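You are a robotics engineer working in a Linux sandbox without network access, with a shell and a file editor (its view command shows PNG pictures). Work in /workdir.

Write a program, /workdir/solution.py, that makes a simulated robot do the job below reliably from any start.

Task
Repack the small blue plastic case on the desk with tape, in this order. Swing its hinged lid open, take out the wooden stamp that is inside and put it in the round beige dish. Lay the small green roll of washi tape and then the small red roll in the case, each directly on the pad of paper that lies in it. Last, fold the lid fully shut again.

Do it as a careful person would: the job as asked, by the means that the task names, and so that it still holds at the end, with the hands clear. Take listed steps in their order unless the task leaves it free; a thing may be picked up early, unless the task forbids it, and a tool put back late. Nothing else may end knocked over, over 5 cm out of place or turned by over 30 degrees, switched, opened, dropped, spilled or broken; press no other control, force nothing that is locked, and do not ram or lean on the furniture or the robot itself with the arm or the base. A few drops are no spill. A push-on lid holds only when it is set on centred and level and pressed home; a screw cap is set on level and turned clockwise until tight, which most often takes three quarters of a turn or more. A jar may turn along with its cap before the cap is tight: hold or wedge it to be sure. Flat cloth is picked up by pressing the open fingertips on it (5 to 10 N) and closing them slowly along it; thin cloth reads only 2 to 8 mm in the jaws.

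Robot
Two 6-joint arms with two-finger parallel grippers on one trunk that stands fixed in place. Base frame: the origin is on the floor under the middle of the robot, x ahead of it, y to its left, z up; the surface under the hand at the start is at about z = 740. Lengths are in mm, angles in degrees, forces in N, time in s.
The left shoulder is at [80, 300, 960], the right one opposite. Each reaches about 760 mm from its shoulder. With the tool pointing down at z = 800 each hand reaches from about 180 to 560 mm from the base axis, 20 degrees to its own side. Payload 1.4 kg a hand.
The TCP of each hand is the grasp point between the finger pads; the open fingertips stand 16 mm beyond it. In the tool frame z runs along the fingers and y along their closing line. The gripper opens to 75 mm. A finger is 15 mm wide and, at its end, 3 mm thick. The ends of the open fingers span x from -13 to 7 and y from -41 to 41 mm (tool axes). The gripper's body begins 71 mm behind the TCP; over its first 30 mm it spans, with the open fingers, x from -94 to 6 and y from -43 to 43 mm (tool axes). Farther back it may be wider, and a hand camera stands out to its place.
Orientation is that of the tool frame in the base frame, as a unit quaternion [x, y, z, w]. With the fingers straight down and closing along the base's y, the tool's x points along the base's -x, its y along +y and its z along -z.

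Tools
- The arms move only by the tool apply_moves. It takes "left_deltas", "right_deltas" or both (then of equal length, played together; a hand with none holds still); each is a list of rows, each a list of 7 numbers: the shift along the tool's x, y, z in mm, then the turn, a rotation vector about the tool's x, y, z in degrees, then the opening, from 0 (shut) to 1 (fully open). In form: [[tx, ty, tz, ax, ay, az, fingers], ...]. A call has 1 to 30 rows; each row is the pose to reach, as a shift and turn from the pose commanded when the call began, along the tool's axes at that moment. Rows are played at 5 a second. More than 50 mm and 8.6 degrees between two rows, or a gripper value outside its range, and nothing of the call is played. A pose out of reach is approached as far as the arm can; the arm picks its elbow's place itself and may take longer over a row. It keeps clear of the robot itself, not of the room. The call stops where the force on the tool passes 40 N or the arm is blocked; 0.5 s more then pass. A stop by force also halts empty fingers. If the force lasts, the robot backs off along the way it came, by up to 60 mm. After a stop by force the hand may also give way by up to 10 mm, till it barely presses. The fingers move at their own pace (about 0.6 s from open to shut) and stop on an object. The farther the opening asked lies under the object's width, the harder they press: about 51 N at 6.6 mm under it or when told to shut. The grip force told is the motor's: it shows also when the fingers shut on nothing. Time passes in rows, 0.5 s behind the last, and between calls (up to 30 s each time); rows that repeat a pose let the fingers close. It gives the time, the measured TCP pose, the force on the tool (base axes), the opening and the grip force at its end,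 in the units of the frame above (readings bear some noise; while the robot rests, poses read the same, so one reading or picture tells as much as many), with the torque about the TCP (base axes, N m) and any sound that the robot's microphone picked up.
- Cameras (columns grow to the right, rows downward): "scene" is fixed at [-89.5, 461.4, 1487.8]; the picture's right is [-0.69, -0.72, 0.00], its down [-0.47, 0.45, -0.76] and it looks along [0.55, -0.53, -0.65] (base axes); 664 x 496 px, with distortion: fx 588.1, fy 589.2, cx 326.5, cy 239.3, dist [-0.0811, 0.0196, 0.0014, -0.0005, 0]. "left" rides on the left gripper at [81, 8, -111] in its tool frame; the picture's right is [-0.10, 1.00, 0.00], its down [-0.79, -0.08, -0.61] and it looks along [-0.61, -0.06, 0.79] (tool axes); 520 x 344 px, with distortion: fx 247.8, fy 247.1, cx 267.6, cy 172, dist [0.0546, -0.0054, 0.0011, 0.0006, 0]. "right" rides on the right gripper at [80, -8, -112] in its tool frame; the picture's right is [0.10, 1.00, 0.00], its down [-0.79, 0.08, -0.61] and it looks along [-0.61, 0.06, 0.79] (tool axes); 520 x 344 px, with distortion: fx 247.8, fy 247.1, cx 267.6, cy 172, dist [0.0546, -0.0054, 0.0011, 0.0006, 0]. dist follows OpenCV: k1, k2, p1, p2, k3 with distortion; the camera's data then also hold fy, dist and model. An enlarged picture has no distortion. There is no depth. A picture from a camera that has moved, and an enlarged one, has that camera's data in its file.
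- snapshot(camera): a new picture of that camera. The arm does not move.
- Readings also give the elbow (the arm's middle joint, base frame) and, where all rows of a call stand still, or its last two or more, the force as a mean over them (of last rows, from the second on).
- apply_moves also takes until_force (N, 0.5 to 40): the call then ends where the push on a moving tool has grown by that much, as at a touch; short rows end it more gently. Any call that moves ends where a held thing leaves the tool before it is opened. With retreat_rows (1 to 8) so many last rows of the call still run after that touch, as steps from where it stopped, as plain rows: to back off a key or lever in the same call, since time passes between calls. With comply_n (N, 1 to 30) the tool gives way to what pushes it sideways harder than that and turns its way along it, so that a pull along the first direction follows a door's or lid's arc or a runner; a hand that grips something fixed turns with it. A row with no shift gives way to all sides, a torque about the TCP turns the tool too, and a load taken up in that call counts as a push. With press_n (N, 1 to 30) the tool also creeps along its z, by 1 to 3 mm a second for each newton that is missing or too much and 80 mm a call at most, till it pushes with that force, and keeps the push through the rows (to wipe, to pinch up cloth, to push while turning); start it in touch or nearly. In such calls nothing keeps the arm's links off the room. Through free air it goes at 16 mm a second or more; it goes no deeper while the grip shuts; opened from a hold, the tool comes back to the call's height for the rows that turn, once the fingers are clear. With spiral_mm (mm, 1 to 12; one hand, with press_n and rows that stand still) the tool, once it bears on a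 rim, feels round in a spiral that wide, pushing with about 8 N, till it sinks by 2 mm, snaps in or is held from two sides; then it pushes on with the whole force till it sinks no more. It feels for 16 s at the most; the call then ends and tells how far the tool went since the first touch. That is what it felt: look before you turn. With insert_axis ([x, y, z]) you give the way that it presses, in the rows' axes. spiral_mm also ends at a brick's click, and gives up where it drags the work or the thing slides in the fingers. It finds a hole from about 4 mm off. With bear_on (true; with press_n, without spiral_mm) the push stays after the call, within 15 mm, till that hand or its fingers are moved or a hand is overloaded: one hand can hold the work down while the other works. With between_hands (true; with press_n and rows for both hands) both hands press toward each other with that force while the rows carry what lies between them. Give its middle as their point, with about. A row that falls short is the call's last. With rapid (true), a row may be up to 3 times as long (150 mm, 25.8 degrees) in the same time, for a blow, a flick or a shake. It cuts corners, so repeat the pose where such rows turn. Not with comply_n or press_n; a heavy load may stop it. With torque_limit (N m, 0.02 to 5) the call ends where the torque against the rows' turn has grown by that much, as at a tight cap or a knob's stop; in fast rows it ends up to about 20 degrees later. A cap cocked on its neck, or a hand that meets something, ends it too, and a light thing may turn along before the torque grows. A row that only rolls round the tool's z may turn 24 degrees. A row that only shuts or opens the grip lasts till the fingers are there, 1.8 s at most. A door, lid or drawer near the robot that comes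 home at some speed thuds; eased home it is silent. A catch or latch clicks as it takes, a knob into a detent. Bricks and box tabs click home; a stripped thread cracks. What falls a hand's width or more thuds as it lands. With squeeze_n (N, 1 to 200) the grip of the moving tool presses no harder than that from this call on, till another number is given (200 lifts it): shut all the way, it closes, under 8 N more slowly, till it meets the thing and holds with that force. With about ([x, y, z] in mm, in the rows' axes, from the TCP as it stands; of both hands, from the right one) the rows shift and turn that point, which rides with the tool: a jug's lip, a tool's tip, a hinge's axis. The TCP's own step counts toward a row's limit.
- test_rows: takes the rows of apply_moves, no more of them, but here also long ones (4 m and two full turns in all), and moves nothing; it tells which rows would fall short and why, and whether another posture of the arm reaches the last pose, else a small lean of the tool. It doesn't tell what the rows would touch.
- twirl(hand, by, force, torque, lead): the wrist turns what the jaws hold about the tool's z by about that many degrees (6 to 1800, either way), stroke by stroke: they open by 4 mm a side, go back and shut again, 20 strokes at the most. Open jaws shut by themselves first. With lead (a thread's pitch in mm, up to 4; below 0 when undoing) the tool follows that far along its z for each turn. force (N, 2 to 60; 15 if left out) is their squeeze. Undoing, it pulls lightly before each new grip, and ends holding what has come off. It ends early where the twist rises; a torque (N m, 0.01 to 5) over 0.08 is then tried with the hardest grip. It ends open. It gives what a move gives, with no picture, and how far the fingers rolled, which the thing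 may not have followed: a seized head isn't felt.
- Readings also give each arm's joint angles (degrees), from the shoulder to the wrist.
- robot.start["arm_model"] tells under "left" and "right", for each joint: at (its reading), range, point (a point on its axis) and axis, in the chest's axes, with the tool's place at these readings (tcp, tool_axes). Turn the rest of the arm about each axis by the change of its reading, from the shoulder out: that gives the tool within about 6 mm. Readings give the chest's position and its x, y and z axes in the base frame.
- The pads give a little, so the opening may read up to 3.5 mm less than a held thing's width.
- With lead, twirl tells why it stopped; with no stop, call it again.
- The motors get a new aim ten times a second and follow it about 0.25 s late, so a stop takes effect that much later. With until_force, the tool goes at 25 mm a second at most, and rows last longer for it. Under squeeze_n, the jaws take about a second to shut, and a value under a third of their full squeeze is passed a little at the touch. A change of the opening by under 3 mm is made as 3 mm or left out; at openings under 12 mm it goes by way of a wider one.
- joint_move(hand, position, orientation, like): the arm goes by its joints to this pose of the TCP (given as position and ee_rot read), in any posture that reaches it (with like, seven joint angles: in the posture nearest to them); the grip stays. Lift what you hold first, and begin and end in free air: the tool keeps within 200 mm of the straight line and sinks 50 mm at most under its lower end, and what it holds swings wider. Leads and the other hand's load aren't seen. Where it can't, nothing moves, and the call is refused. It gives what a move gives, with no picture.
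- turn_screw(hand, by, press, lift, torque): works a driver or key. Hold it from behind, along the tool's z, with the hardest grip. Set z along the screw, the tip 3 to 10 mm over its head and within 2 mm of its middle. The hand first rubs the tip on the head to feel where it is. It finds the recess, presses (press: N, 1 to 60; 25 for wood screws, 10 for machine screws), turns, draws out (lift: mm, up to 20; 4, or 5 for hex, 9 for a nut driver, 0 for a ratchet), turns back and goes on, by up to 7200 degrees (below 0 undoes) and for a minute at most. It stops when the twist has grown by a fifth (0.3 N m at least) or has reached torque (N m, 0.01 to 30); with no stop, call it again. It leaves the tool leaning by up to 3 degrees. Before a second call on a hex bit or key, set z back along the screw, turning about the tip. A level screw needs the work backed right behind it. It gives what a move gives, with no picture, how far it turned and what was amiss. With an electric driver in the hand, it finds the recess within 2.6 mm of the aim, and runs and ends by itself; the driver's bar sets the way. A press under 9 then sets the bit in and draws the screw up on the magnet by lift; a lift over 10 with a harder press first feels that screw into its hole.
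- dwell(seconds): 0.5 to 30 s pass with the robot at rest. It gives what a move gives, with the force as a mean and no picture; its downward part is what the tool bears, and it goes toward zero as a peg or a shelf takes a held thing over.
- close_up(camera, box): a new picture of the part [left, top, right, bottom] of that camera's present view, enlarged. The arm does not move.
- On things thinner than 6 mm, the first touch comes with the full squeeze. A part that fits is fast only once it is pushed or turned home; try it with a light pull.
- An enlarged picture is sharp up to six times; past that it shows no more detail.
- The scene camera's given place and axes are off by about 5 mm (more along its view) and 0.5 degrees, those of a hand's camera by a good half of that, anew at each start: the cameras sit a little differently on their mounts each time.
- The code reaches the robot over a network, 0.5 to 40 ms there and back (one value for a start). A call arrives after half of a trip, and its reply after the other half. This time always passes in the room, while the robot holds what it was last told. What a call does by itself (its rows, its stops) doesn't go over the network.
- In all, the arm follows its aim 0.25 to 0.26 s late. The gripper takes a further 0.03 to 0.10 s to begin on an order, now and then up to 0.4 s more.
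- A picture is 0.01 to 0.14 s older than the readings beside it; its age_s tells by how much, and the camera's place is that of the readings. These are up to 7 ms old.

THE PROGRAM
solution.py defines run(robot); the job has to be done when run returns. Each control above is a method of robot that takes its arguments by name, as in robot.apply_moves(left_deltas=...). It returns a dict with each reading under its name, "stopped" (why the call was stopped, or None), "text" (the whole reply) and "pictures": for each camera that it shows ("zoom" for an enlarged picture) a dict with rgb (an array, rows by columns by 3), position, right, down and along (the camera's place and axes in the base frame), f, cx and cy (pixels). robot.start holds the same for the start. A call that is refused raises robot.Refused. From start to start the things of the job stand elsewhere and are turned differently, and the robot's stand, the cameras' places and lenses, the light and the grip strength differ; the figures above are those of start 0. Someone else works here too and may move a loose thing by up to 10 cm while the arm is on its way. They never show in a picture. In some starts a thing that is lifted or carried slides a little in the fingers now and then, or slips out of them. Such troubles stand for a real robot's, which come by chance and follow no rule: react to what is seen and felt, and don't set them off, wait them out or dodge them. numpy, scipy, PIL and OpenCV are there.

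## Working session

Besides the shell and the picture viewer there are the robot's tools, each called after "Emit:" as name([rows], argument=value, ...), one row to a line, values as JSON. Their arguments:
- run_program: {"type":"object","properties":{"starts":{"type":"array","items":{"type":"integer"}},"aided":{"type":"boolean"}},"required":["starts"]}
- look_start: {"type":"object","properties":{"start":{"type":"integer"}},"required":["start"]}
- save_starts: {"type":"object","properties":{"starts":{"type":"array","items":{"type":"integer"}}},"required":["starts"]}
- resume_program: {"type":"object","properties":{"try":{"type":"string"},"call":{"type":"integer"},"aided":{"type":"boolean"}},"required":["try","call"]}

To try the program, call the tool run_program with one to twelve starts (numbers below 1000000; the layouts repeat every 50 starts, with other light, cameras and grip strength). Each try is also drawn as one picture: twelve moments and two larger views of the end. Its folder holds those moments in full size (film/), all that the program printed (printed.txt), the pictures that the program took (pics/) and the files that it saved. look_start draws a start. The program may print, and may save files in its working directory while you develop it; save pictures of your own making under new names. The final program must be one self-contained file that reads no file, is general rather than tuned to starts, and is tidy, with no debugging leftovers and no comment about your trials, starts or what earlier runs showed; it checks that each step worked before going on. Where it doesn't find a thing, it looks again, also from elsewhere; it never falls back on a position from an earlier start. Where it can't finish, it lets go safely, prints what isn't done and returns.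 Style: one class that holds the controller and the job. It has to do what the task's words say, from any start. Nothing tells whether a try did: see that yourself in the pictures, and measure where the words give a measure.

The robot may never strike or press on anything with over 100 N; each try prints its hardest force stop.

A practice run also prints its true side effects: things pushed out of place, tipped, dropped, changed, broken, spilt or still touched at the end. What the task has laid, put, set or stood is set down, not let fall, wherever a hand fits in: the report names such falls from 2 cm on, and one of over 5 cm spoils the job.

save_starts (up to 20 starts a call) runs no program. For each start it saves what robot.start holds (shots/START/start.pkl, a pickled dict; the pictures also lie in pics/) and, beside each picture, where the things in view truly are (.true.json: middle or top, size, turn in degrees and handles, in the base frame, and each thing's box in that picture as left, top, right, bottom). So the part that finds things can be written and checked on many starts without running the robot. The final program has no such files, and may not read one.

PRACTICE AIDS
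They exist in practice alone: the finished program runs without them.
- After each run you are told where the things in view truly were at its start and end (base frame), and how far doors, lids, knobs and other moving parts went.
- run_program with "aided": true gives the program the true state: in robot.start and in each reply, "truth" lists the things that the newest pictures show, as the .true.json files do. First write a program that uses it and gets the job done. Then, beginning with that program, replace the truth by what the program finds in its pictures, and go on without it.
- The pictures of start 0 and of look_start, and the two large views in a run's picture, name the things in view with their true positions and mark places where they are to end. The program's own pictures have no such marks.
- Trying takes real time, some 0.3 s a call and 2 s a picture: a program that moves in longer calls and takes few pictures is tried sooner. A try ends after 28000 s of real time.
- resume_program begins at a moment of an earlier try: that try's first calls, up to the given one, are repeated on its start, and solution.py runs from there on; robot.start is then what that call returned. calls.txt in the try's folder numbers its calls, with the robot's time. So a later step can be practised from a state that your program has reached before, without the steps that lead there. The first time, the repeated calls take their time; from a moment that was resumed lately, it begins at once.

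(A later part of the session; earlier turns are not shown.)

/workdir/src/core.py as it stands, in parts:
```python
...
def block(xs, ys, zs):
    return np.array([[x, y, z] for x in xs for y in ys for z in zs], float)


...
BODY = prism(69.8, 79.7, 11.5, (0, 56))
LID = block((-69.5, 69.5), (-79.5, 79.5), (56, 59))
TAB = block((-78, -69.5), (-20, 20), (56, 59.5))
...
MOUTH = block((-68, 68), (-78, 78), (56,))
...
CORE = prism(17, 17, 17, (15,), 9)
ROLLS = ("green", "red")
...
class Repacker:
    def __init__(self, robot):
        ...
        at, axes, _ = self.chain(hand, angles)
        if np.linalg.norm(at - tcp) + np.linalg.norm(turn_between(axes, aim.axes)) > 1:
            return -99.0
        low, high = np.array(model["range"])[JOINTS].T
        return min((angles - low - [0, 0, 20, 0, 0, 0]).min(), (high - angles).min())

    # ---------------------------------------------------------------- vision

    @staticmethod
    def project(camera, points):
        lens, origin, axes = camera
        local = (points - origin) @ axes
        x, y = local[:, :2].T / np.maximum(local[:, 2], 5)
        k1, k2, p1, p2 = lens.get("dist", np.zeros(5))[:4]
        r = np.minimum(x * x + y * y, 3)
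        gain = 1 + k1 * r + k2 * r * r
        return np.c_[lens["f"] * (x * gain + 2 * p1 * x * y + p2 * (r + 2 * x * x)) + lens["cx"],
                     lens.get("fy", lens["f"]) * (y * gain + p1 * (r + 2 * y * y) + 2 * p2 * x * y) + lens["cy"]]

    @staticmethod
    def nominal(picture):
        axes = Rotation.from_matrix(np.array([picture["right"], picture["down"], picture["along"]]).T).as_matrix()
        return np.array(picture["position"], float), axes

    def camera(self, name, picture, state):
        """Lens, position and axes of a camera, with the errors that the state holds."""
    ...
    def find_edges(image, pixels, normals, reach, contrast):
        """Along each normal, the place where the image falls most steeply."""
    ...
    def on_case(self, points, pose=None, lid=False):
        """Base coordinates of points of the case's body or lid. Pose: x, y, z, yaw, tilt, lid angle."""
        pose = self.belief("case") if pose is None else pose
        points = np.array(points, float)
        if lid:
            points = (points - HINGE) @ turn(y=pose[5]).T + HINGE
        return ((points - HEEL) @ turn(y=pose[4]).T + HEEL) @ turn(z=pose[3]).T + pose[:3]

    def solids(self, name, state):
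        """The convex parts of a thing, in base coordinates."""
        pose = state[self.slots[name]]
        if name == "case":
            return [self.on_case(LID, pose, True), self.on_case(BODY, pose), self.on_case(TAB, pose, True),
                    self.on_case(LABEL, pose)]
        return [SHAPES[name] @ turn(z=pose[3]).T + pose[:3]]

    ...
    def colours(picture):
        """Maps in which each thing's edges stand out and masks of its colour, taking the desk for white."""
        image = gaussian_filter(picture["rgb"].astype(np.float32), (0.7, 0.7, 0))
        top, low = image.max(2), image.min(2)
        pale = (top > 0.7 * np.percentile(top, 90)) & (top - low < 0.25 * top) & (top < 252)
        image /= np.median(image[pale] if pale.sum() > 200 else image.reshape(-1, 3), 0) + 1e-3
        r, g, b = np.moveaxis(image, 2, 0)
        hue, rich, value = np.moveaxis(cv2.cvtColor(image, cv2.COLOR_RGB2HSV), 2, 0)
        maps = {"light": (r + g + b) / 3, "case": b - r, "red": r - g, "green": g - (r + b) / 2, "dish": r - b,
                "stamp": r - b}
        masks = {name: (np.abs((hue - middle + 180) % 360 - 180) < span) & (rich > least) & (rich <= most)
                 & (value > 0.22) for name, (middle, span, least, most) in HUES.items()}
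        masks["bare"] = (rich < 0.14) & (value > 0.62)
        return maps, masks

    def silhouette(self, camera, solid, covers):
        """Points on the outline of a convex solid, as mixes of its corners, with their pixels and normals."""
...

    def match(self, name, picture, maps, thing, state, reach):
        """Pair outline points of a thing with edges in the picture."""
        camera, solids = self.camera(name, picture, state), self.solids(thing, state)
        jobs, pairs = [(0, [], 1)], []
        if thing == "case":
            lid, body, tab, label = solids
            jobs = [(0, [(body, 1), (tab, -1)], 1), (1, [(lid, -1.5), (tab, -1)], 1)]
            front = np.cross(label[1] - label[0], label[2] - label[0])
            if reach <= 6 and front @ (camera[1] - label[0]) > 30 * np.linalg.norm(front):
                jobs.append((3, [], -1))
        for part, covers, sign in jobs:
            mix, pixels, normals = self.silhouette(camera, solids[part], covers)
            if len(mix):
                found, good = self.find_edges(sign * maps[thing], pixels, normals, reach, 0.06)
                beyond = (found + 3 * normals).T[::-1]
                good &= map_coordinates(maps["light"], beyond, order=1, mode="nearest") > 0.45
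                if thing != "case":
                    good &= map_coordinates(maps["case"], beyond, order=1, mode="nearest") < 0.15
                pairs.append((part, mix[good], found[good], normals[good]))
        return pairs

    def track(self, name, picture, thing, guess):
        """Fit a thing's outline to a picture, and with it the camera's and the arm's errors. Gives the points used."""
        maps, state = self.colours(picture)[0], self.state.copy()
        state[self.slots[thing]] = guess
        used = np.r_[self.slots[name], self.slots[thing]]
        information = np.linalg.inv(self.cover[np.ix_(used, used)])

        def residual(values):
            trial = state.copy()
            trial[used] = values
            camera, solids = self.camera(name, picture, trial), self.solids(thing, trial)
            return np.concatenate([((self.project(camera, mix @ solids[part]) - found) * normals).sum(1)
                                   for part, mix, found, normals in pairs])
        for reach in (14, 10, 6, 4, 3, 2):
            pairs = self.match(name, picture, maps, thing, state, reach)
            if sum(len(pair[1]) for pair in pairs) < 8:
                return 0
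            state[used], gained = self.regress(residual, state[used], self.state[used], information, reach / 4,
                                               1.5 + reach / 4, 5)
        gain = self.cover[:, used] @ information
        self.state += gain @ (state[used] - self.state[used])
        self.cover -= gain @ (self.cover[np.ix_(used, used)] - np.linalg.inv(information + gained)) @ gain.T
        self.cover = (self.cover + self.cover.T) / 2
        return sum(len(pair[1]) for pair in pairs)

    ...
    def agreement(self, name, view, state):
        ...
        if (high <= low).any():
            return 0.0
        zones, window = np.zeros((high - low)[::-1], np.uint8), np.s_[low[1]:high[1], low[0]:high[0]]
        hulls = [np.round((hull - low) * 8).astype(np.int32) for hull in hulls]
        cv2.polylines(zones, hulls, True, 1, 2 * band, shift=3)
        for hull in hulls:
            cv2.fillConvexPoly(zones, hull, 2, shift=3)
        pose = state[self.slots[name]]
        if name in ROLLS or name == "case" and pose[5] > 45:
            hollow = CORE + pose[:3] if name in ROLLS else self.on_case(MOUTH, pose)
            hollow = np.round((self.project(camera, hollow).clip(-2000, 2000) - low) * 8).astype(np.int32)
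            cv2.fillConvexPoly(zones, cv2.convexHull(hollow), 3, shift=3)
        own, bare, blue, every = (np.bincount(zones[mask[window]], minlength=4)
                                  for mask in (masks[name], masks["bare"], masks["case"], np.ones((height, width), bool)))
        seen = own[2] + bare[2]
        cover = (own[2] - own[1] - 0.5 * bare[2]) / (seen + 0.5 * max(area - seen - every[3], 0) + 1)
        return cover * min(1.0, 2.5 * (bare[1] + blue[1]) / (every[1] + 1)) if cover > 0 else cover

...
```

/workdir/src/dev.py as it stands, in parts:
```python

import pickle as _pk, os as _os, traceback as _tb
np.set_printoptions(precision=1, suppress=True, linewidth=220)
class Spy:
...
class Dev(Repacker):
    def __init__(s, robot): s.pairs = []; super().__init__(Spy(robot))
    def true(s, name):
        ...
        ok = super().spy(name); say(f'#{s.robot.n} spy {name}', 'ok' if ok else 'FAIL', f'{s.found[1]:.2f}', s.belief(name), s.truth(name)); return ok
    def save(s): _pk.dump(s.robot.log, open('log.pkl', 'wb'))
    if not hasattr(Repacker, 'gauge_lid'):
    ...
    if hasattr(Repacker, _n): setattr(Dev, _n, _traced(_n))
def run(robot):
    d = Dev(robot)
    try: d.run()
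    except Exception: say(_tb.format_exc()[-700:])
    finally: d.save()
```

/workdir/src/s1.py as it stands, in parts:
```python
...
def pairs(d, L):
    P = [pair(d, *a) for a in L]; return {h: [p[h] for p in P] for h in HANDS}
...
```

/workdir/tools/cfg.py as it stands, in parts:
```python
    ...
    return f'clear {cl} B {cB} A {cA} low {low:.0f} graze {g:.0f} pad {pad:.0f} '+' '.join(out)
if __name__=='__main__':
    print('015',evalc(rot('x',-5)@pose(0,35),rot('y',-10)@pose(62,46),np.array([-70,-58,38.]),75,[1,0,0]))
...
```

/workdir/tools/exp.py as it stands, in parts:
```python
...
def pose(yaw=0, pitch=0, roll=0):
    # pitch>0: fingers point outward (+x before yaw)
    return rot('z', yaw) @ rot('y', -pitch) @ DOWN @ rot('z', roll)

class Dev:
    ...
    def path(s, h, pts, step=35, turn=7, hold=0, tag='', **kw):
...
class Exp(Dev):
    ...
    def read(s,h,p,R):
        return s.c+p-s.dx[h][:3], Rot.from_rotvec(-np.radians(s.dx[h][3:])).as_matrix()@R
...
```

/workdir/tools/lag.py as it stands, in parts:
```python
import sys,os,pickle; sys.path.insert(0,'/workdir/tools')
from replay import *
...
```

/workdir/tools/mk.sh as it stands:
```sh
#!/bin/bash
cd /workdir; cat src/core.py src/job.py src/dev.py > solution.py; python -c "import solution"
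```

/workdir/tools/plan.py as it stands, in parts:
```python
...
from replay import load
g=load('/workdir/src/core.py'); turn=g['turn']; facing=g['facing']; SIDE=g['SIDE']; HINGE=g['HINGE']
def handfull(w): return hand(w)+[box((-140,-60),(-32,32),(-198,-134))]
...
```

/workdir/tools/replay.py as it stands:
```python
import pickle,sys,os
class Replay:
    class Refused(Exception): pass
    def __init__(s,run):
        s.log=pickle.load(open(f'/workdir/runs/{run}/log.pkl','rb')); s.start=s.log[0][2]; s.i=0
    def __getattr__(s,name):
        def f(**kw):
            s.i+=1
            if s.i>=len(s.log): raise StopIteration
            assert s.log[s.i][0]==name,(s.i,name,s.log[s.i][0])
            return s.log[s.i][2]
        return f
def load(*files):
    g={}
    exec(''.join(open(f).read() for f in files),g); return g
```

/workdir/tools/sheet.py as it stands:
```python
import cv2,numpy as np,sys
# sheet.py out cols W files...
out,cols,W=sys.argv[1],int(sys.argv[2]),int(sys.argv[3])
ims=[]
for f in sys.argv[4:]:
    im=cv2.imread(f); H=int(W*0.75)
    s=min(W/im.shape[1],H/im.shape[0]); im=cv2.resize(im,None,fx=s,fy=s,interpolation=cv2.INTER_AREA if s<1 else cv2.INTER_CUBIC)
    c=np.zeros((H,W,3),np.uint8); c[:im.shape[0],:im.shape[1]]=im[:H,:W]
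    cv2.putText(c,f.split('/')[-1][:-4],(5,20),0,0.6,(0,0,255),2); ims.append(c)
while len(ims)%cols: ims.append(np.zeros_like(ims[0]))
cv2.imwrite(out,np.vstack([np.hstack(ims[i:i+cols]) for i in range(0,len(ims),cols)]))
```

```bash
cd /workdir; grep -v "^  #" runs/035_start1/out.txt | cut -c1-200; tail -22 runs/035_start1/out.txt | grep "^  #" | cut -c1-200; ls runs/035_start1
```

```text
#3 spy case ok 0.61 [464.9  25.6 740.    0.    0.    0. ] dpiv [4.9 5.6 0. ] dtab [4.9 5.6 0. ] lid -0.0
#5 see l case ok 0.83>0.83 n147 [468.   16.9 740.    3.9  -0.   -0. ] dpiv [ 7.8  1.8 -0. ] dtab [ 8.2 -8.3 -0. ] lid -0.0
#7 see l case ok 0.85>0.86 n101 [466.4  15.2 740.    3.    0.    0.2] dpiv [ 6.3 -1.1 -0. ] dtab [ 6.5 -8.8  0.4] lid -0.0
#9 see r case ok 0.81>0.80 n142 [462.8  14.3 740.    1.8  -0.    0. ] dpiv [ 2.7 -3.5 -0. ] dtab [ 2.8 -8.2  0.1] lid -0.0
#11 see r case ok 0.88>0.84 n111 [461.7  15.2 740.    0.6  -0.   -0.1] dpiv [ 1.7 -4.1 -0. ] dtab [ 1.7 -5.6 -0.3] lid -0.0
== stand_case
#13 see l case ok 0.87>0.83 n113 [461.5  16.2 740.    0.5  -0.    0. ] dpiv [ 1.5 -3.1 -0. ] dtab [ 1.5 -4.5  0.1] lid -0.0
#14 see r case ok 0.85>0.82 n112 [460.7  16.3 740.    0.1  -0.    0. ] dpiv [ 0.7 -3.5  0. ] dtab [ 0.7 -3.8  0.1] lid -0.0
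#24 see l case ok 0.59>0.50 n122 [289.4  20.  740.1  -2.   90.8  -0.6] dpiv [-1.7 -0.4 -0.7] dtab [-1.1 -0.5 -0.7] lid -0.0
#25 see r case FAIL 0.62>0.36 n42 [289.4  20.  740.1  -2.   90.8  -0.6] dpiv [-1.7 -0.4 -0.7] dtab [-1.1 -0.5 -0.7] lid -0.0
== pry 29 2
#28 see l case ok 0.52>0.54 n147 [290.   18.5 740.1  -1.8  90.8  -0.1] dpiv [-1.1 -1.6 -0.8] dtab [ 0.7 -1.7 -0.8] lid -0.0
#30 see l case ok 0.55>0.53 n136 [290.3  18.1 740.1  -1.7  90.9  -0.1] dpiv [-0.8 -1.7 -0.8] dtab [ 1.2 -1.8 -0.8] lid -0.0
#42 see l case ok 0.49>0.48 n139 [289.   16.6 740.1  -1.3  90.9  -0.2] dpiv [-2.1 -2.2 -0.8] dtab [-7.2 -1.2 -0.8] lid 2.6
== lay_case
#45 see l case ok 0.60>0.52 n124 [289.1  17.1 740.1  -1.6  90.9   2.6] dpiv [-2.  -2.4 -0.9] dtab [ 0.1 -1.7 -1.2] lid 2.6
#46 see r case ok 0.64>0.59 n73 [304.9  33.7 740.1 -13.1  89.2   2.6] dpiv [ 10.6 -11.1   0.9] dtab [  8.  -11.3   0.8] lid 2.6
#54 see l case ok 0.80>0.79 n115 [458.8  14.5 740.   -2.1  -0.    2.8] dpiv [ 0.8 -2.2 -0. ] dtab [ 1.1 -2.7  0.1] lid 2.6
#55 see r case ok 0.83>0.80 n105 [459.6  13.2 740.   -2.6  -0.    2.7] dpiv [ 1.5 -4.1 -0. ] dtab [ 1.9 -3.4  0.1] lid 2.6
== raise_lid
#58 see l case ok 0.76>0.70 n169 [459.   13.4 740.   -2.4   0.    2.9] dpiv [ 1.  -3.6 -0. ] dtab [ 1.3 -3.5  0.4] lid 2.6
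#68 see l case ok 0.81>0.79 n149 [478.6  13.3 740.   -3.4   0.   86.4] dpiv [14.4 -5.  -0. ] dtab [ 6.  -4.5 -0.3] lid 89.6
== stow_stamp
#72 spy dish ok 0.85 [434.2 248.1 740.    0. ] d [4.2 4.1 0. ] yaw -64.0 tilt 0
#74 see l case ok 0.86>0.82 n165 [479.6  14.1 740.   -2.9   0.   84.1] dpiv [15.5 -3.6 -0. ] dtab [ 1.2 -2.9 -0.7] lid 89.6
#75 see l stamp FAIL 0.91>0.00 n8 [0. 0. 0. 0.] d [-505.  -15. -756.] yaw 178.0 tilt 0
== pick left stamp
on.py", line 912, in stow_stamp
    held = self.pick(hand, "stamp")
  File "solution.py", line 1022, in f
    say('==', name, *[x for x in a if isinstance(x, (str, int, float))]); return getattr(Repacker, name)(s, *a, **k)
                                                                                 ~~~~~~~~~~~~~~~~~~~~~~~^^^^^^^^^^^^
  File "solution.py", line 882, in pick
    aim = self.grasp(hand, name)
  File "solution.py", line 862, in grasp
    return self.approach(hand, spot, 42, 56, [yaw])
           ~~~~~~~~~~~~~^^^^^^^^^^^^^^^^^^^^^^^^^^^
  File "solution.py", line 646, in approach
    raise RuntimeError("there is no room to reach in")
RuntimeError: there is no room to reach in

  #69 114.3 l tcp [385.  278.7 926. ] err [-0.7 -0.8  0.4] defl 3 F [3.8, 0.9, 1.0] w 75.0 0.1
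  #73 117.0 l tcp [420.8  41.8 888.9] err [-1.  -1.7 -1.6] defl 2 F [-3.9, 3.1, -1.5] w 75.0 0.0
calls.txt
film
film.png
log.pkl
out.txt
pics
printed.txt
solution.py
v005_left_case.jpg
v007_left_case.jpg
v009_right_case.jpg
v011_right_case.jpg
v013_left_case.jpg
v014_right_case.jpg
v024_left_case.jpg
v025_right_case.jpg
v028_left_case.jpg
v030_left_case.jpg
v042_left_case.jpg
v045_left_case.jpg
v046_right_case.jpg
v054_left_case.jpg
v055_right_case.jpg
v058_left_case.jpg
v068_left_case.jpg
v074_left_case.jpg
v075_left_stamp.jpg
```

```bash
cd /workdir; R=runs/035_start1; python tools/sheet.py s.jpg 3 560 $R/v025* $R/v042* $R/v046* $R/v068* $R/v074* $R/v075*; ls view | tail -3
```

```text
m.png
m2.png
t2.png
```

View /workdir/view/s.jpg

```text
The path /workdir/view/s.jpg does not exist. Please provide a valid path.
```

```bash
cd /workdir; cat tools/sheet.py; ls -t view | head -3; ls *.jpg; mv s.jpg view/ 2>/dev/null
```

```text
import cv2,numpy as np,sys
# sheet.py out cols W files...
out,cols,W=sys.argv[1],int(sys.argv[2]),int(sys.argv[3])
ims=[]
for f in sys.argv[4:]:
    im=cv2.imread(f); H=int(W*0.75)
    s=min(W/im.shape[1],H/im.shape[0]); im=cv2.resize(im,None,fx=s,fy=s,interpolation=cv2.INTER_AREA if s<1 else cv2.INTER_CUBIC)
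    c=np.zeros((H,W,3),np.uint8); c[:im.shape[0],:im.shape[1]]=im[:H,:W]
    cv2.putText(c,f.split('/')[-1][:-4],(5,20),0,0.6,(0,0,255),2); ims.append(c)
while len(ims)%cols: ims.append(np.zeros_like(ims[0]))
cv2.imwrite(out,np.vstack([np.hstack(ims[i:i+cols]) for i in range(0,len(ims),cols)]))
t2.png
lag.png
a.png
s.jpg
```

View /workdir/view/s.jpg

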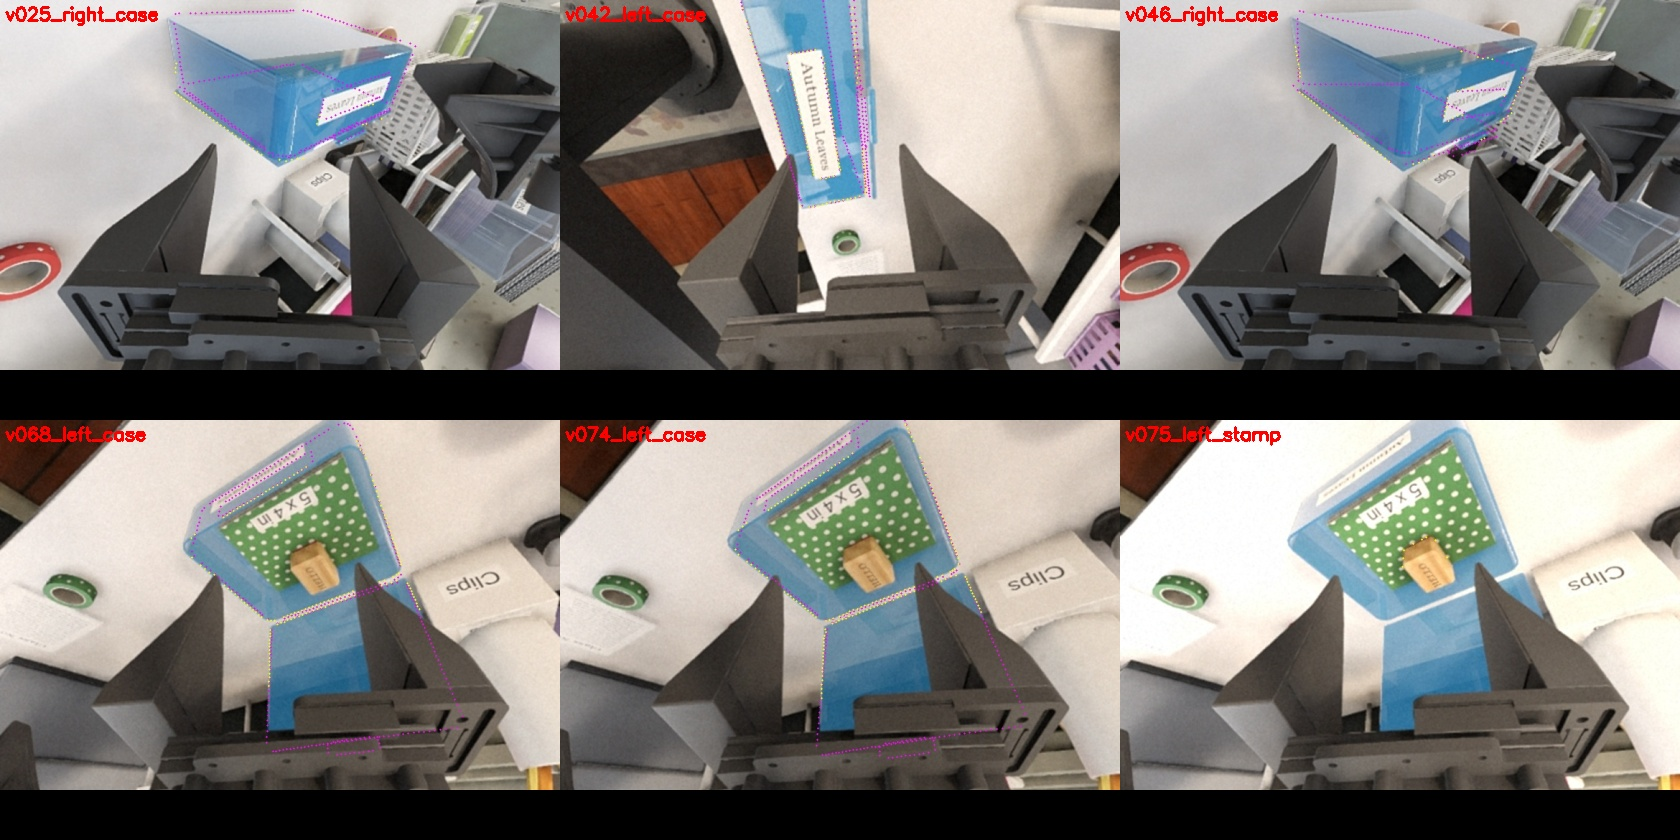

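```bash
cd /workdir; python - <<'E'
import cv2,pickle,numpy as np
L=pickle.load(open('runs/035_start1/log.pkl','rb'))
a=cv2.imread('runs/035_start1/v074_left_case.jpg')[0:430,200:640]
p=L[74][2]['pictures']['left']['rgb'][:,:,::-1]
b=cv2.resize(p,None,fx=1.5,fy=1.5,interpolation=cv2.INTER_CUBIC)[0:430,200:640]
cv2.imwrite('view/a.png',cv2.resize(np.hstack([a,b]),None,fx=1.8,fy=1.8,interpolation=cv2.INTER_CUBIC))
for t in L[74][2]['truth']:
    if any(k in t['name'] for k in ('case','pad','stamp')): print(t)
E
```

```text
{'name': 'autumn leaves project case lid', 'centre': [537.0, 14.0, 870.0], 'handles': [[536.0, 14.0, 945.0]], 'moves': 'turns', 'axis': [0.04, 1.0, 0.0], 'pivot': [536.0, 14.0, 797.0], 'now': 89.6, 'shut_open': [0.0, 170.0]}
{'name': 'rubber stamp', 'centre': [505.0, 15.0, 771.0], 'size': [50.0, 36.0, 30.0], 'yaw': 178.0, 'tilt': 0, 'foot_top_z': [756.0, 786.0]}
{'name': 'paper pad', 'centre': [475.0, 19.0, 750.0], 'size': [130.0, 110.0, 12.0], 'yaw': -92.0, 'tilt': 0, 'foot_top_z': [744.0, 756.0]}
{'name': 'project case', 'centre': [464.0, 17.0, 768.0], 'size': [160.0, 140.0, 56.0], 'yaw': -92.0, 'tilt': 0, 'foot_top_z': [740.0, 796.0]}
```

View /workdir/view/a.png

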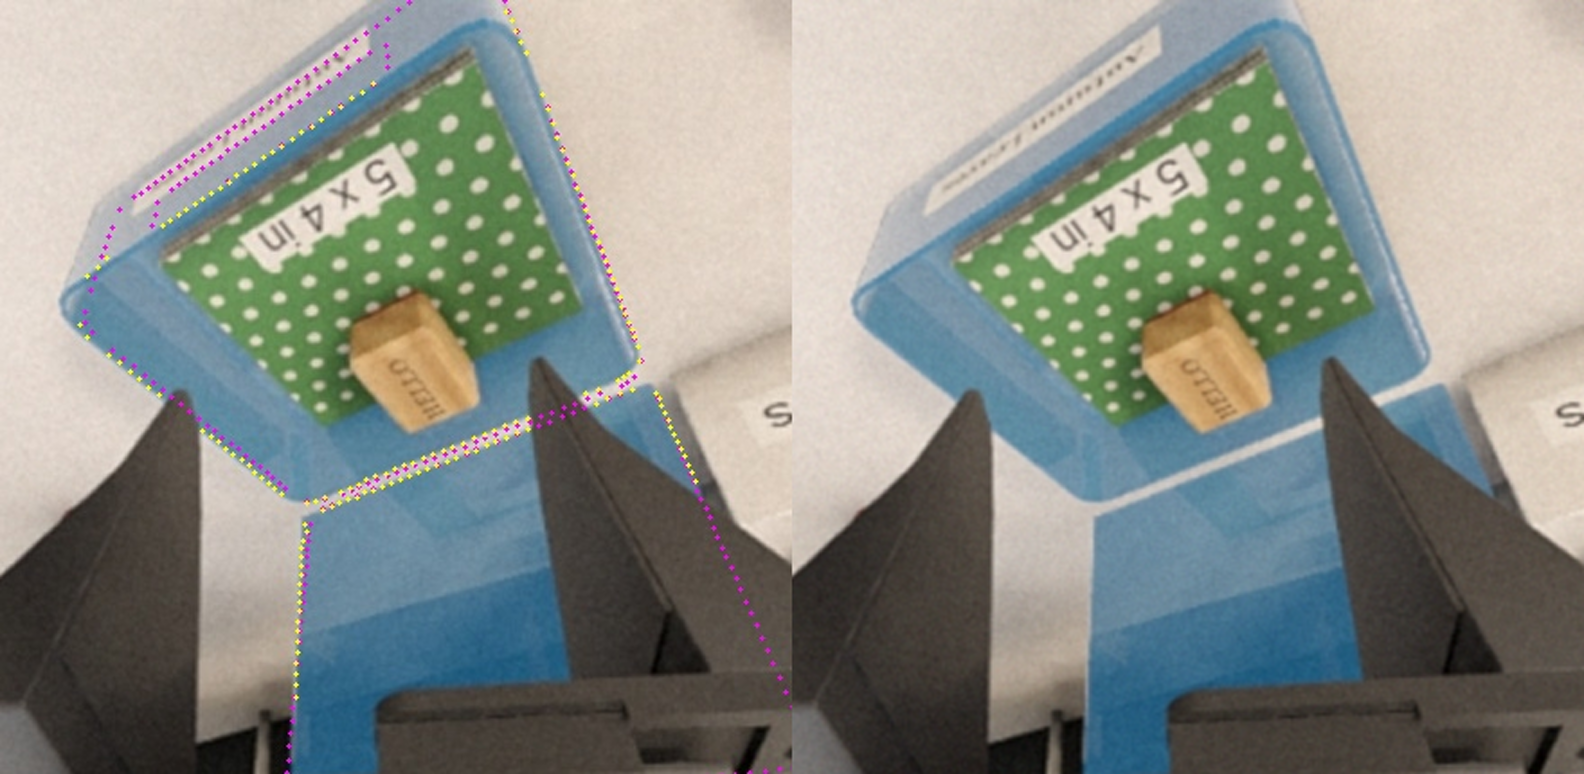

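```bash
cd /workdir; python - <<'E'
s=open('src/core.py').read()
s=s.replace('''LID = block(''','''FACES = [sign * (BODY - BODY.mean(0))[:, axis] > np.ptp(BODY[:, axis]) / 2 - 12 for axis in range(3) for sign in (1, -1)]
LID = block(''',1)
s=s.replace('''        masks["bare"] = (rich < 0.14) & (value > 0.62)
''','''        masks["bare"] = (rich < 0.14) & (value > 0.62)
        maps["hand"] = ((rich < 0.3) & (value < 0.52)).astype(np.float32)
''')
s=s.replace('''    def match(self, name''','''    @staticmethod
    def glare(camera, body):
        """The faces of the case's body that are seen at so flat an angle that they may mirror the desk."""
        for face in FACES:
            normal, ray = body[face].mean(0) - body.mean(0), camera[1] - body[face].mean(0)
            if 0 < normal @ ray < 0.45 * np.linalg.norm(normal) * np.linalg.norm(ray):
                yield face

    def match(self, name''')
old=s[s.index('        jobs, pairs = [(0, [], 1)], []'):s.index('    def track(self')]
new='''        jobs, pairs = [(0, slice(None), [], 1)], []
        if thing == "case":
            lid, body, tab, label = solids
            jobs = [(0, slice(None), [(body, 1), (tab, -1)], 1), (1, slice(None), [(lid, -1.5), (tab, -1)], 1)]
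            jobs += [(1, face, [], -1) for face in self.glare(camera, body)]
            front = np.cross(label[1] - label[0], label[2] - label[0])
            if reach <= 6 and front @ (camera[1] - label[0]) > 30 * np.linalg.norm(front):
                jobs.append((3, slice(None), [], -1))
        for part, corners, covers, sign in jobs:
            mix, pixels, normals = self.silhouette(camera, solids[part][corners], covers)
            if len(mix):
                found, good = self.find_edges(sign * maps[thing], pixels, normals, reach, 0.06)
                beyond = {key: map_coordinates(maps[key], (found + 3 * normals).T[::-1], order=1, mode="nearest")
                          for key in ("hand", "light", "case")}
                good &= beyond["hand"] < 0.3 if thing == "stamp" else beyond["light"] > 0.45
                if thing not in ("case", "stamp"):
                    good &= beyond["case"] < 0.15
                pairs.append((part, mix[good] @ np.eye(len(solids[part]))[corners], found[good], normals[good]))
        return pairs

'''
s=s.replace(old,new)
old=s[s.index('''        if name in ROLLS or name == "case" and pose[5] > 45:'''):s.index('        own, bare, blue, every')]
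new='''        unsure = [CORE + pose[:3]] if name in ROLLS else []
        if name == "case":
            unsure = [solids[1][face] for face in self.glare(camera, solids[1])] + [self.on_case(MOUTH, pose)] * (pose[5] > 45)
        for patch in unsure:
            patch = np.round((self.project(camera, patch).clip(-2000, 2000) - low) * 8).astype(np.int32)
            cv2.fillConvexPoly(zones, cv2.convexHull(patch), 3, shift=3)
'''
new=new.replace("* (pose[5] > 45)","* int(pose[5] > 45)")
s=s.replace(old,new)
open('src/core.py','w').write(s)
E
cat > tools/rp.py <<'E'
# rp.py run : replay a run's log through the present code; overlays in /tmp/rp
import sys,os,shutil; sys.path.insert(0,'/workdir/tools')
from replay import *
run=sys.argv[1]; shutil.rmtree('/tmp/rp',ignore_errors=True); os.makedirs('/tmp/rp'); os.chdir('/tmp/rp')
g=load('/workdir/src/core.py','/workdir/src/job.py','/workdir/src/dev.py')
d=g['Dev'](Replay(run))
try: d.run()
except BaseException as e: print('END',repr(e)[:200])
E
python tools/rp.py 035_start1; grep -v "^  #" /tmp/rp/out.txt | cut -c1-200
```

```text
END AssertionError((54, 'apply_moves', 'snapshot'))
#3 spy case ok 0.73 [464.9  25.3 740.   -4.6   0.    0. ] dpiv [ 4.7 -0.4  0. ] dtab [ 5.1 11.4  0. ] lid -0.0
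#5 see l case ok 0.93>0.82 n133 [466.   21.4 740.    4.4   0.   -0. ] dpiv [ 5.8  6.8 -0. ] dtab [ 6.2 -4.4 -0.1] lid -0.0
#7 see l case ok 0.96>0.93 n87 [453.   22.1 740.    2.9  -0.   -0.6] dpiv [-7.1  5.8 -0. ] dtab [-6.9 -1.8 -1.6] lid -0.0
#9 see r case ok 0.93>0.81 n142 [454.3  24.5 740.    2.8  -0.   -0.5] dpiv [-5.8  8.  -0. ] dtab [-5.7  0.9 -1.4] lid -0.0
#11 see r case ok 0.81>0.98 n120 [452.8  24.8 740.    1.7  -0.   -0.7] dpiv [-7.2  7.  -0. ] dtab [-7.1  2.6 -1.8] lid -0.0
== stand_case
#13 see l case ok 0.98>0.93 n89 [452.4  24.8 740.    1.9  -0.   -0.7] dpiv [-7.6  7.2  0. ] dtab [-7.6  2.2 -1.8] lid -0.0
#14 see r case ok 0.99>0.96 n123 [451.5  24.9 740.    1.6  -0.   -0.6] dpiv [-8.5  7.   0. ] dtab [-8.5  2.7 -1.5] lid -0.0
#24 see l case ok 0.91>0.85 n163 [294.   16.3 740.    0.3  92.   -0.5] dpiv [ 2.9  0.9 -2. ] dtab [ 6.7  0.9 -2. ] lid -0.0
#25 see r case ok 0.94>0.82 n160 [284.9  17.5 740.   -0.2  92.5  -0.5] dpiv [-6.2  1.1 -2.4] dtab [-1.3  1.1 -2.6] lid -0.0
== pry 29 2
#28 see l case ok 0.52>0.54 n146 [285.8  16.7 740.   -0.3  92.4  -0.2] dpiv [-5.4  0.  -2.4] dtab [ 0.4 -0.  -2.6] lid -0.0
#30 see l case ok 0.51>0.53 n136 [286.4  16.  740.   -0.3  92.5  -0.2] dpiv [-4.8 -0.8 -2.5] dtab [ 1.2 -0.8 -2.6] lid -0.0
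#42 see l case ok 0.47>0.47 n141 [284.5  14.5 740.    0.   92.5  -0.2] dpiv [-6.7 -1.5 -2.5] dtab [-7.9 -0.5 -2.6] lid 2.6
== lay_case
#45 see l case ok 0.91>0.93 n176 [285.1  14.8 740.   -0.5  92.5   2.6] dpiv [-6.1 -2.2 -2.5] dtab [-0.1 -1.4 -3.1] lid 2.6
#46 see r case ok 0.89>0.86 n164 [284.2  16.7 740.   -0.7  92.2   2.6] dpiv [-7.  -0.9 -2.2] dtab [-1.7 -0.1 -2.8] lid 2.6
```

```bash
cd /workdir; python - <<'E'
s=open('src/dev.py').read()
s=s.replace("s.pairs = []; super().__init__(Spy(robot))","s.pairs = []; s.events = []; s.depth = 0; super().__init__(Spy(robot))")
s=s.replace("def save(s): _pk.dump(s.robot.log, open('log.pkl', 'wb'))","def save(s): _pk.dump(s.robot.log, open('log.pkl', 'wb')); _pk.dump(s.events, open('events.pkl', 'wb'))")
s=s.replace("def run(robot):",'''def _logged(name):
    inner = getattr(Dev, name)
    def f(s, *a, **k):
        if not s.depth: s.events.append((name, a, k, s.robot.n, _cp.deepcopy((s.joints, s.sent, s.width))))
        s.depth += 1
        try: return inner(s, *a, **k)
        finally: s.depth -= 1
    return f
for _n in 'see spy adopt doubt gauge_lid'.split(): setattr(Dev, _n, _logged(_n))
def run(robot):''').replace("import pickle as _pk,","import copy as _cp, pickle as _pk,")
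open('src/dev.py','w').write(s)
E
cat > tools/rp.py <<'E'
# rp.py run [dir] : replay a run's vision events through the present code; overlays in /tmp/rp/run
import sys,os,shutil,glob; sys.path.insert(0,'/workdir/tools')
from replay import *
def replay(run,g,hook=None,upto=10**9):
    run=os.path.basename(glob.glob(f'/workdir/runs/{run}*')[0]); out='/tmp/rp/'+run
    shutil.rmtree(out,ignore_errors=True); os.makedirs(out); os.chdir(out)
    r=Replay(run); d=g['Dev'](r)
    for name,a,k,n,(j,s,w) in pickle.load(open(f'/workdir/runs/{run}/events.pkl','rb')):
        if n>=upto: break
        r.i=d.robot.n=n; d.robot.log=r.log[:n+1]; d.joints,d.sent,d.width=j,s,w
        d.now=[x[2] for x in r.log[:n+1] if x[0]!='snapshot' and 'left_width' in x[2]][-1]
        if hook is None or not hook(d,name,a,n): getattr(d,name)(*a,**k)
    return d
def code(): return load('/workdir/src/core.py','/workdir/src/job.py','/workdir/src/dev.py')
if __name__=='__main__':
    g=code()
    for run in sys.argv[1:]:
        replay(run,g); print(run); print(open('out.txt').read())
E
tools/mk.sh
```

```text
(no output)
```

Emit:
run_program(starts=[1,7], aided=true)

```text
start 1: the program ran to its end; ended at 169 s after 107 calls; force stops 0; side effects: none; picture: runs/036_start1/film.png
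truly, at the start (base frame, mm): autumn leaves project case lid middle [459.0, 20.0, 798.0], turned to -0.0 degrees (shut 0.0, open 170.0); rubber stamp middle [460.0, 20.0, 771.0], turned -180.0 degrees; sorting dish middle [430.0, 244.0, 758.0], turned -64.0 degrees; washi tape middle [390.0, -263.0, 747.0], turned -9.0 degrees; paper pad middle [460.0, 20.0, 750.0], turned -90.0 degrees; washi tape middle [535.0, -223.0, 747.0], turned 105.0 degrees; class card middle [400.0, -380.0, 741.0], turned -180.0 degrees; sequin packet middle [536.0, 435.0, 875.0], turned 179.0 degrees; sequin packet middle [532.0, 437.0, 846.0], turned 180.0 degrees; sequin packet middle [536.0, 436.0, 817.0], turned 178.0 degrees; basket middle [535.0, 440.0, 802.0], turned -90.0 degrees; sequin packet middle [531.0, 443.0, 788.0], turned -179.0 degrees; sequin packet middle [532.0, 439.0, 759.0], turned -178.0 degrees; stapler arm middle [635.0, 289.0, 781.0], turned to -0.0 degrees (shut 0.0, open 9.0); stapler middle [635.0, 290.0, 756.0], turned -100.0 degrees; coloured pencil middle [648.0, 164.0, 910.0], turned -176.0 degrees
truly, at the end (base frame, mm): autumn leaves project case lid middle [505.0, 38.0, 870.0], turned to 90.1 degrees (shut 0.0, open 170.0); rubber stamp middle [424.0, 241.0, 760.0], turned 167.0 degrees; sorting dish middle [428.0, 242.0, 758.0], turned -61.0 degrees; washi tape middle [390.0, -263.0, 747.0], turned -9.0 degrees; paper pad middle [442.0, 30.0, 750.0], turned -81.0 degrees; washi tape middle [535.0, -223.0, 747.0], turned 105.0 degrees; project case middle [432.0, 26.0, 768.0], turned -81.0 degrees; sequin packet middle [536.0, 435.0, 875.0], turned 179.0 degrees; sequin packet middle [532.0, 437.0, 846.0], turned 180.0 degrees; sequin packet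 middle [536.0, 436.0, 817.0], turned 178.0 degrees; gem box middle [665.0, -15.0, 982.0], turned -90.0 degrees; basket middle [535.0, 440.0, 802.0], turned -90.0 degrees; sequin packet middle [531.0, 443.0, 788.0], turned -179.0 degrees; coloured pencil middle [646.0, 148.0, 910.0], turned -117.0 degrees; clips carton middle [660.0, 150.0, 785.0], turned -90.0 degrees; gel pen middle [655.0, -159.0, 979.0], turned -31.0 degrees
truly, parts that move: autumn leaves project case lid turns from 0 (shut) to 170 (open) degrees: -0 at the start, -0 to 103.9 on the way, 90.1 at the end; stapler arm turns from 0 (shut) to 9 (open) degrees: -0 at the start, -0 to -0 on the way, -0 at the end

start 7: the program ran to its end; ended at 89 s after 61 calls; force stops 0; side effects: project case was pushed out of place; picture: runs/036_start7/film.png
truly, at the start (base frame, mm): autumn leaves project case lid middle [459.0, -30.0, 798.0], turned to -0.0 degrees (shut 0.0, open 170.0); rubber stamp middle [460.0, -30.0, 771.0], turned -180.0 degrees; sorting dish middle [366.0, 309.0, 758.0], turned -75.0 degrees; washi tape middle [420.0, -322.0, 747.0], turned -137.0 degrees; paper pad middle [460.0, -30.0, 750.0], turned -90.0 degrees; washi tape middle [562.0, -321.0, 747.0], turned 113.0 degrees; sequin packet middle [536.0, 385.0, 875.0], turned 179.0 degrees; sequin packet middle [532.0, 387.0, 846.0], turned 180.0 degrees; sequin packet middle [536.0, 386.0, 817.0], turned 178.0 degrees; sequin packet middle [531.0, 393.0, 788.0], turned -179.0 degrees; basket middle [535.0, 390.0, 802.0], turned -90.0 degrees; class card middle [400.0, -430.0, 741.0], turned -180.0 degrees; sequin packet middle [532.0, 389.0, 759.0], turned -178.0 degrees; stapler arm middle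 [635.0, 239.0, 781.0], turned to -0.0 degrees (shut 0.0, open 9.0); stapler middle [635.0, 240.0, 756.0], turned -100.0 degrees; gel pen middle [655.0, -209.0, 979.0], turned -31.0 degrees
truly, at the end (base frame, mm): autumn leaves project case lid middle [356.0, -35.0, 801.0], turned to 2.6 degrees (shut 0.0, open 170.0); rubber stamp middle [391.0, -36.0, 771.0], turned -178.0 degrees; sorting dish middle [366.0, 309.0, 758.0], turned -75.0 degrees; washi tape middle [420.0, -322.0, 747.0], turned -137.0 degrees; paper pad middle [364.0, -35.0, 750.0], turned -89.0 degrees; washi tape middle [562.0, -321.0, 747.0], turned 113.0 degrees; coloured pencil middle [646.0, 98.0, 910.0], turned -117.0 degrees; coloured pencil middle [648.0, 114.0, 910.0], turned -176.0 degrees; coloured pencil middle [658.0, 90.0, 910.0], turned -56.0 degrees; pen cup middle [660.0, 105.0, 890.0], turned 180.0 degrees; coloured pencil middle [662.0, 120.0, 910.0], turned 124.0 degrees; project case middle [357.0, -35.0, 768.0], turned -89.0 degrees; coloured pencil middle [672.0, 96.0, 910.0], turned 4.0 degrees; coloured pencil middle [674.0, 112.0, 910.0], turned 63.0 degrees; gel pen middle [655.0, -209.0, 979.0], turned -31.0 degrees; gem box middle [665.0, -65.0, 982.0], turned -90.0 degrees
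truly, parts that move: autumn leaves project case lid turns from 0 (shut) to 170 (open) degrees: -0 at the start, -0 to 3.8 on the way, 2.6 at the end; stapler arm turns from 0 (shut) to 9 (open) degrees: -0 at the start, -0 to -0 on the way, -0 at the end
```

```bash
cd /workdir; for r in runs/036*; do echo $r; grep -v "^  #" $r/out.txt | cut -c1-200; grep "!!\|STOP" $r/out.txt | cut -c1-250; done
```

```text
runs/036_start1
#3 spy case ok 0.73 [464.9  25.3 740.   -4.6   0.    0. ] dpiv [ 4.7 -0.4  0. ] dtab [ 5.1 11.4  0. ] lid -0.0
#5 see l case ok 0.87>0.95 n89 [438.2  23.3 740.   11.   -0.   -0.3] dpiv [-23.1  17.   -0. ] dtab [-20.4 -11.3  -0.8] lid -0.0
#7 see l case ok 0.95>0.77 n84 [435.1  23.  740.   10.8  -0.   -0.3] dpiv [-26.1  16.4  -0. ] dtab [-23.5 -11.2  -0.7] lid -0.0
#9 see r case ok 0.92>0.82 n130 [437.9  25.7 740.   10.3  -0.   -0.3] dpiv [-23.3  18.6  -0. ] dtab [-20.9  -7.9  -0.8] lid -0.0
#11 see r case ok 0.93>0.85 n97 [444.   33.7 740.   11.5  -0.   -0.5] dpiv [-17.5  28.1  -0. ] dtab [-14.5  -1.5  -1.4] lid -0.0
== stand_case
#13 see l case ok 0.98>0.82 n72 [443.8  33.5 740.   11.5  -0.   -0.5] dpiv [-17.7  27.8  -0. ] dtab [-14.7  -1.7  -1.4] lid -0.0
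#14 see r case ok 0.99>0.98 n101 [443.7  34.3 740.   11.4  -0.   -0.5] dpiv [-17.7  28.6  -0. ] dtab [-14.8  -0.7  -1.3] lid -0.0
#22 see l case ok 0.98>0.80 n137 [479.5  49.9 740.   -2.7   0.   -0.4] dpiv [ 3.4 15.6 -0. ] dtab [ 2.5  4.4 -1. ] lid -0.0
#23 see r case ok 0.99>0.93 n85 [475.5  52.7 740.   -2.2   0.   -0.8] dpiv [-0.5 19.  -0. ] dtab [-1.4  6.6 -2. ] lid -0.0
== stand_case
#25 see l case ok 0.95>0.79 n97 [475.6  51.3 740.   -2.1   0.   -0.5] dpiv [-0.4 17.6 -0. ] dtab [-1.3  5.  -1.4] lid -0.0
#26 see r case ok 0.98>0.94 n90 [475.3  51.3 740.   -2.    0.   -0.5] dpiv [-0.8 17.8 -0. ] dtab [-1.7  4.9 -1.4] lid -0.0
#33 see l case ok 0.90>0.87 n167 [276.1  43.3 740.1   5.4  92.9  -0.2] dpiv [ 2.4  8.2 -2.8] dtab [ 9.3  9.  -3.1] lid -0.0
#34 see r case FAIL 0.89>-1.68 n56 [276.1  43.3 740.1   5.4  92.9  -0.2] dpiv [ 2.4  8.2 -2.8] dtab [ 9.3  9.  -3.1] lid -0.0
== pry 29 2
#37 see l case ok 0.50>0.54 n141 [276.6  43.2 740.1   5.3  92.8  -0.1] dpiv [ 2.8  8.  -2.7] dtab [ 9.8  8.7 -3. ] lid -0.0
#39 see l case ok 0.51>0.51 n110 [277.3  42.9 740.1   5.5  92.8  -0.1] dpiv [ 3.6  7.9 -2.7] dtab [10.4  8.7 -2.9] lid -0.0
#49 see l case ok 0.44>0.44 n133 [276.7  42.1 740.1   5.3  92.8  -0.2] dpiv [ 3.   6.9 -2.7] dtab [ 2.8  7.6 -2.9] lid 2.6
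== lay_case
#52 see l case ok 0.91>0.88 n170 [276.4  43.2 740.1   5.2  92.8   2.6] dpiv [ 2.7  7.7 -2.7] dtab [ 9.7  9.1 -3.5] lid 2.6
#53 see r case ok 0.77>0.55 n60 [271.1  42.9 740.    5.1  93.3   2.6] dpiv [-2.6  7.1 -3.2] dtab [ 5.5  8.6 -4.1] lid 2.6
#60 see l case ok 0.96>0.94 n100 [414.9  34.6 740.   14.9  -0.    2.2] dpiv [-12.5  16.1  -0. ] dtab [-9.4  1.1 -1.2] lid 2.6
#61 see r case ok 0.96>0.98 n101 [420.6  36.5 740.1  16.   -0.    2.3] dpiv [-7.2 19.3  0.1] dtab [-3.3  1.6 -0.9] lid 2.6
== raise_lid
#64 see l case ok 0.79>0.61 n173 [424.1  33.7 740.1  15.6  -0.    2.5] dpiv [-3.6 16.   0.1] dtab [ 0.  -0.7 -0.6] lid 2.6
#74 see l case ok 0.96>0.98 n172 [437.   28.7 740.1  14.5  -0.   92.4] dpiv [3.8 8.6 0.1] dtab [ 8.8 10.5 -0.1] lid 90.1
== stow_stamp
#78 spy dish ok 0.82 [433.1 249.7 740.    0. ] d [3.1 5.7 0. ] yaw -64.0 tilt 0
#80 see l case ok 0.97>0.97 n200 [437.4  29.6 740.   14.2  -0.   92.1] dpiv [4.1 9.3 0. ] dtab [ 8.4 10.9 -0.1] lid 90.1
#81 see l stamp ok 0.88>0.87 n31 [477.5  45.4 755.9  11.3] d [ 6.5  6.4 -0.1] yaw -171.0 tilt 0
== pick left stamp
#83 see l stamp ok 0.91>0.90 n51 [479.1  43.5 755.6  12.9] d [ 8.1  4.5 -0.4] yaw -171.0 tilt 0
#85 see l stamp ok 0.90>0.91 n49 [478.6  45.2 755.6  12.6] d [ 7.6  6.2 -0.4] yaw -171.0 tilt 0
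#90 see l dish ok 0.80>0.85 n52 [436.  249.2 740.   -0. ] d [ 6.   5.2 -0. ] yaw -64.0 tilt 0
#92 see l dish ok 0.85>0.85 n68 [435.7 247.9 740.   -0. ] d [ 5.7  3.9 -0. ] yaw -64.0 tilt 0
== put left
#101 see l dish ok 0.78>0.77 n53 [435.6 248.  740.    0. ] d [ 7.6  6.  -0. ] yaw -61.0 tilt 0
== stow_roll green 29
#105 spy green ok 0.42 [440.9  -5.6 756.    0. ] d [-94.1 217.4  16. ] yaw 105.0 tilt 0
== pick right green
#107 see r green FAIL 0.57>-0.13 n0 [440.9  -5.6 756.    0. ] d [-94.1 217.4  16. ] yaw 105.0 tilt 0
nce(x, (str, int, float))]); return getattr(Repacker, name)(s, *a, **k)
                                                                                 ~~~~~~~~~~~~~~~~~~~~~~~^^^^^^^^^^^^
  File "solution.py", line 943, in stow_roll
    self.pick(hand, name)
    ~~~~~~~~~^^^^^^^^^^^^
  File "solution.py", line 1036, in f
    say('==', name, *[x for x in a if isinstance(x, (str, int, float))]); return getattr(Repacker, name)(s, *a, **k)
                                                                                 ~~~~~~~~~~~~~~~~~~~~~~~^^^^^^^^^^^^
  File "solution.py", line 899, in pick
    raise RuntimeError(f"the {name} is not where it was")
RuntimeError: the green is not where it was

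runs/036_start7
#3 spy case ok 0.75 [457.8 -31.4 740.    0.    0.    0. ] dpiv [-2.2 -1.4  0. ] dtab [-2.2 -1.4  0. ] lid -0.0
#5 see l case ok 0.84>0.82 n152 [459.7 -34.3 740.    0.9  -0.   -0.1] dpiv [-0.3 -3.2 -0. ] dtab [-0.3 -5.5 -0.3] lid -0.0
#7 see l case ok 0.99>0.97 n122 [459.3 -32.9 740.    0.7  -0.    0.1] dpiv [-0.7 -2.  -0. ] dtab [-0.7 -3.8  0.2] lid -0.0
#9 see r case ok 0.82>0.83 n143 [462.  -28.7 740.    0.9  -0.   -0. ] dpiv [ 2.   2.5 -0. ] dtab [ 2.   0.2 -0.1] lid -0.0
#11 see r case ok 0.92>0.99 n119 [461.  -28.6 740.    0.4  -0.   -0.2] dpiv [ 1.   1.9 -0. ] dtab [ 1.   0.9 -0.5] lid -0.0
== stand_case
#13 see l case ok 0.97>0.92 n139 [460.7 -28.8 740.    0.5   0.   -0.1] dpiv [0.7 1.7 0. ] dtab [ 0.7  0.6 -0.3] lid -0.0
#14 see r case ok 0.99>0.98 n118 [460.  -28.3 740.    0.3   0.   -0.1] dpiv [0. 2. 0.] dtab [ 0.   1.3 -0.3] lid -0.0
#22 see l case ok 0.93>0.87 n168 [287.2 -24.1 740.   -0.9  90.5  -0.6] dpiv [ 0.2  4.9 -0.5] dtab [ 0.   4.8 -0.5] lid -0.0
#23 see r case ok 0.94>0.81 n162 [287.6 -25.5 740.   -1.7  90.5  -0.5] dpiv [ 0.6  1.7 -0.5] dtab [ 0.5  1.7 -0.5] lid -0.0
== pry 29 2
#26 see r case ok 0.60>0.63 n141 [288.2 -24.5 740.   -1.6  90.5  -0.3] dpiv [ 1.2  2.8 -0.5] dtab [ 1.6  2.8 -0.5] lid -0.0
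#28 see r case ok 0.61>0.62 n149 [289.4 -24.9 740.   -1.8  90.5  -0.3] dpiv [ 2.3  2.2 -0.5] dtab [ 2.7  2.1 -0.5] lid -0.0
#40 see r case ok 0.53>0.53 n152 [288.1 -24.1 740.   -1.5  90.5  -0.4] dpiv [ 1.1  3.6 -0.4] dtab [-5.6  3.6 -0.4] lid 2.6
== lay_case
#43 see l case ok 0.95>0.95 n175 [287.7 -24.  740.   -1.1  90.5   2.6] dpiv [ 0.6  4.4 -0.4] dtab [ 1.5  4.2 -0.7] lid 2.6
#44 see r case ok 0.91>0.91 n166 [288.  -23.3 740.   -1.3  90.4   2.6] dpiv [ 0.9  4.7 -0.4] dtab [ 1.6  4.5 -0.6] lid 2.6
#51 see l case FAIL 0.70>0.49 n55 [455.  -28.3 740.    0.3   0.    2.6] dpiv [49.  4. 30.] dtab [-30.8   5.3 -93.4] lid 2.6
#52 see r case FAIL 0.55>0.36 n36 [455.  -28.3 740.    0.3   0.    2.6] dpiv [49.  4. 30.] dtab [-30.8   5.3 -93.4] lid 2.6
#55 spy case ok 0.61 [357.2  -6.1 740.   -1.2  90.    2.6] dpiv [  6.2  23.4 -29. ] dtab [ 82.8  25.2 -12.2] lid 2.6
== lay_case
#57 see l case FAIL 0.03>-0.53 n-1 [357.2  -6.1 740.   -1.2  90.    2.6] dpiv [ 55.2  24.4 -59. ] dtab [210.8  28.2  80.8] lid 2.6
#58 see r case FAIL 0.05>-0.57 n-1 [357.2  -6.1 740.   -1.2  90.    2.6] dpiv [ 55.2  24.4 -59. ] dtab [210.8  28.2  80.8] lid 2.6
#61 spy case FAIL 0.34 [357.2  -6.1 740.   -1.2  90.    2.6] dpiv [ 55.2  24.4 -59. ] dtab [210.8  28.2  80.8] lid 2.6
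e "solution.py", line 1036, in f
    say('==', name, *[x for x in a if isinstance(x, (str, int, float))]); return getattr(Repacker, name)(s, *a, **k)
                                                                                 ~~~~~~~~~~~~~~~~~~~~~~~^^^^^^^^^^^^
  File "solution.py", line 760, in lay_case
    middle, yaw = self.take_case([-44, 0, 36])
                  ~~~~~~~~~~~~~~^^^^^^^^^^^^^^
  File "solution.py", line 697, in take_case
    if self.measure_case() and np.linalg.norm(self.on_case(grip) - middle) < 20:
       ~~~~~~~~~~~~~~~~~^^
  File "solution.py", line 688, in measure_case
    raise RuntimeError("the case is not to be seen")
RuntimeError: the case is not to be seen
```

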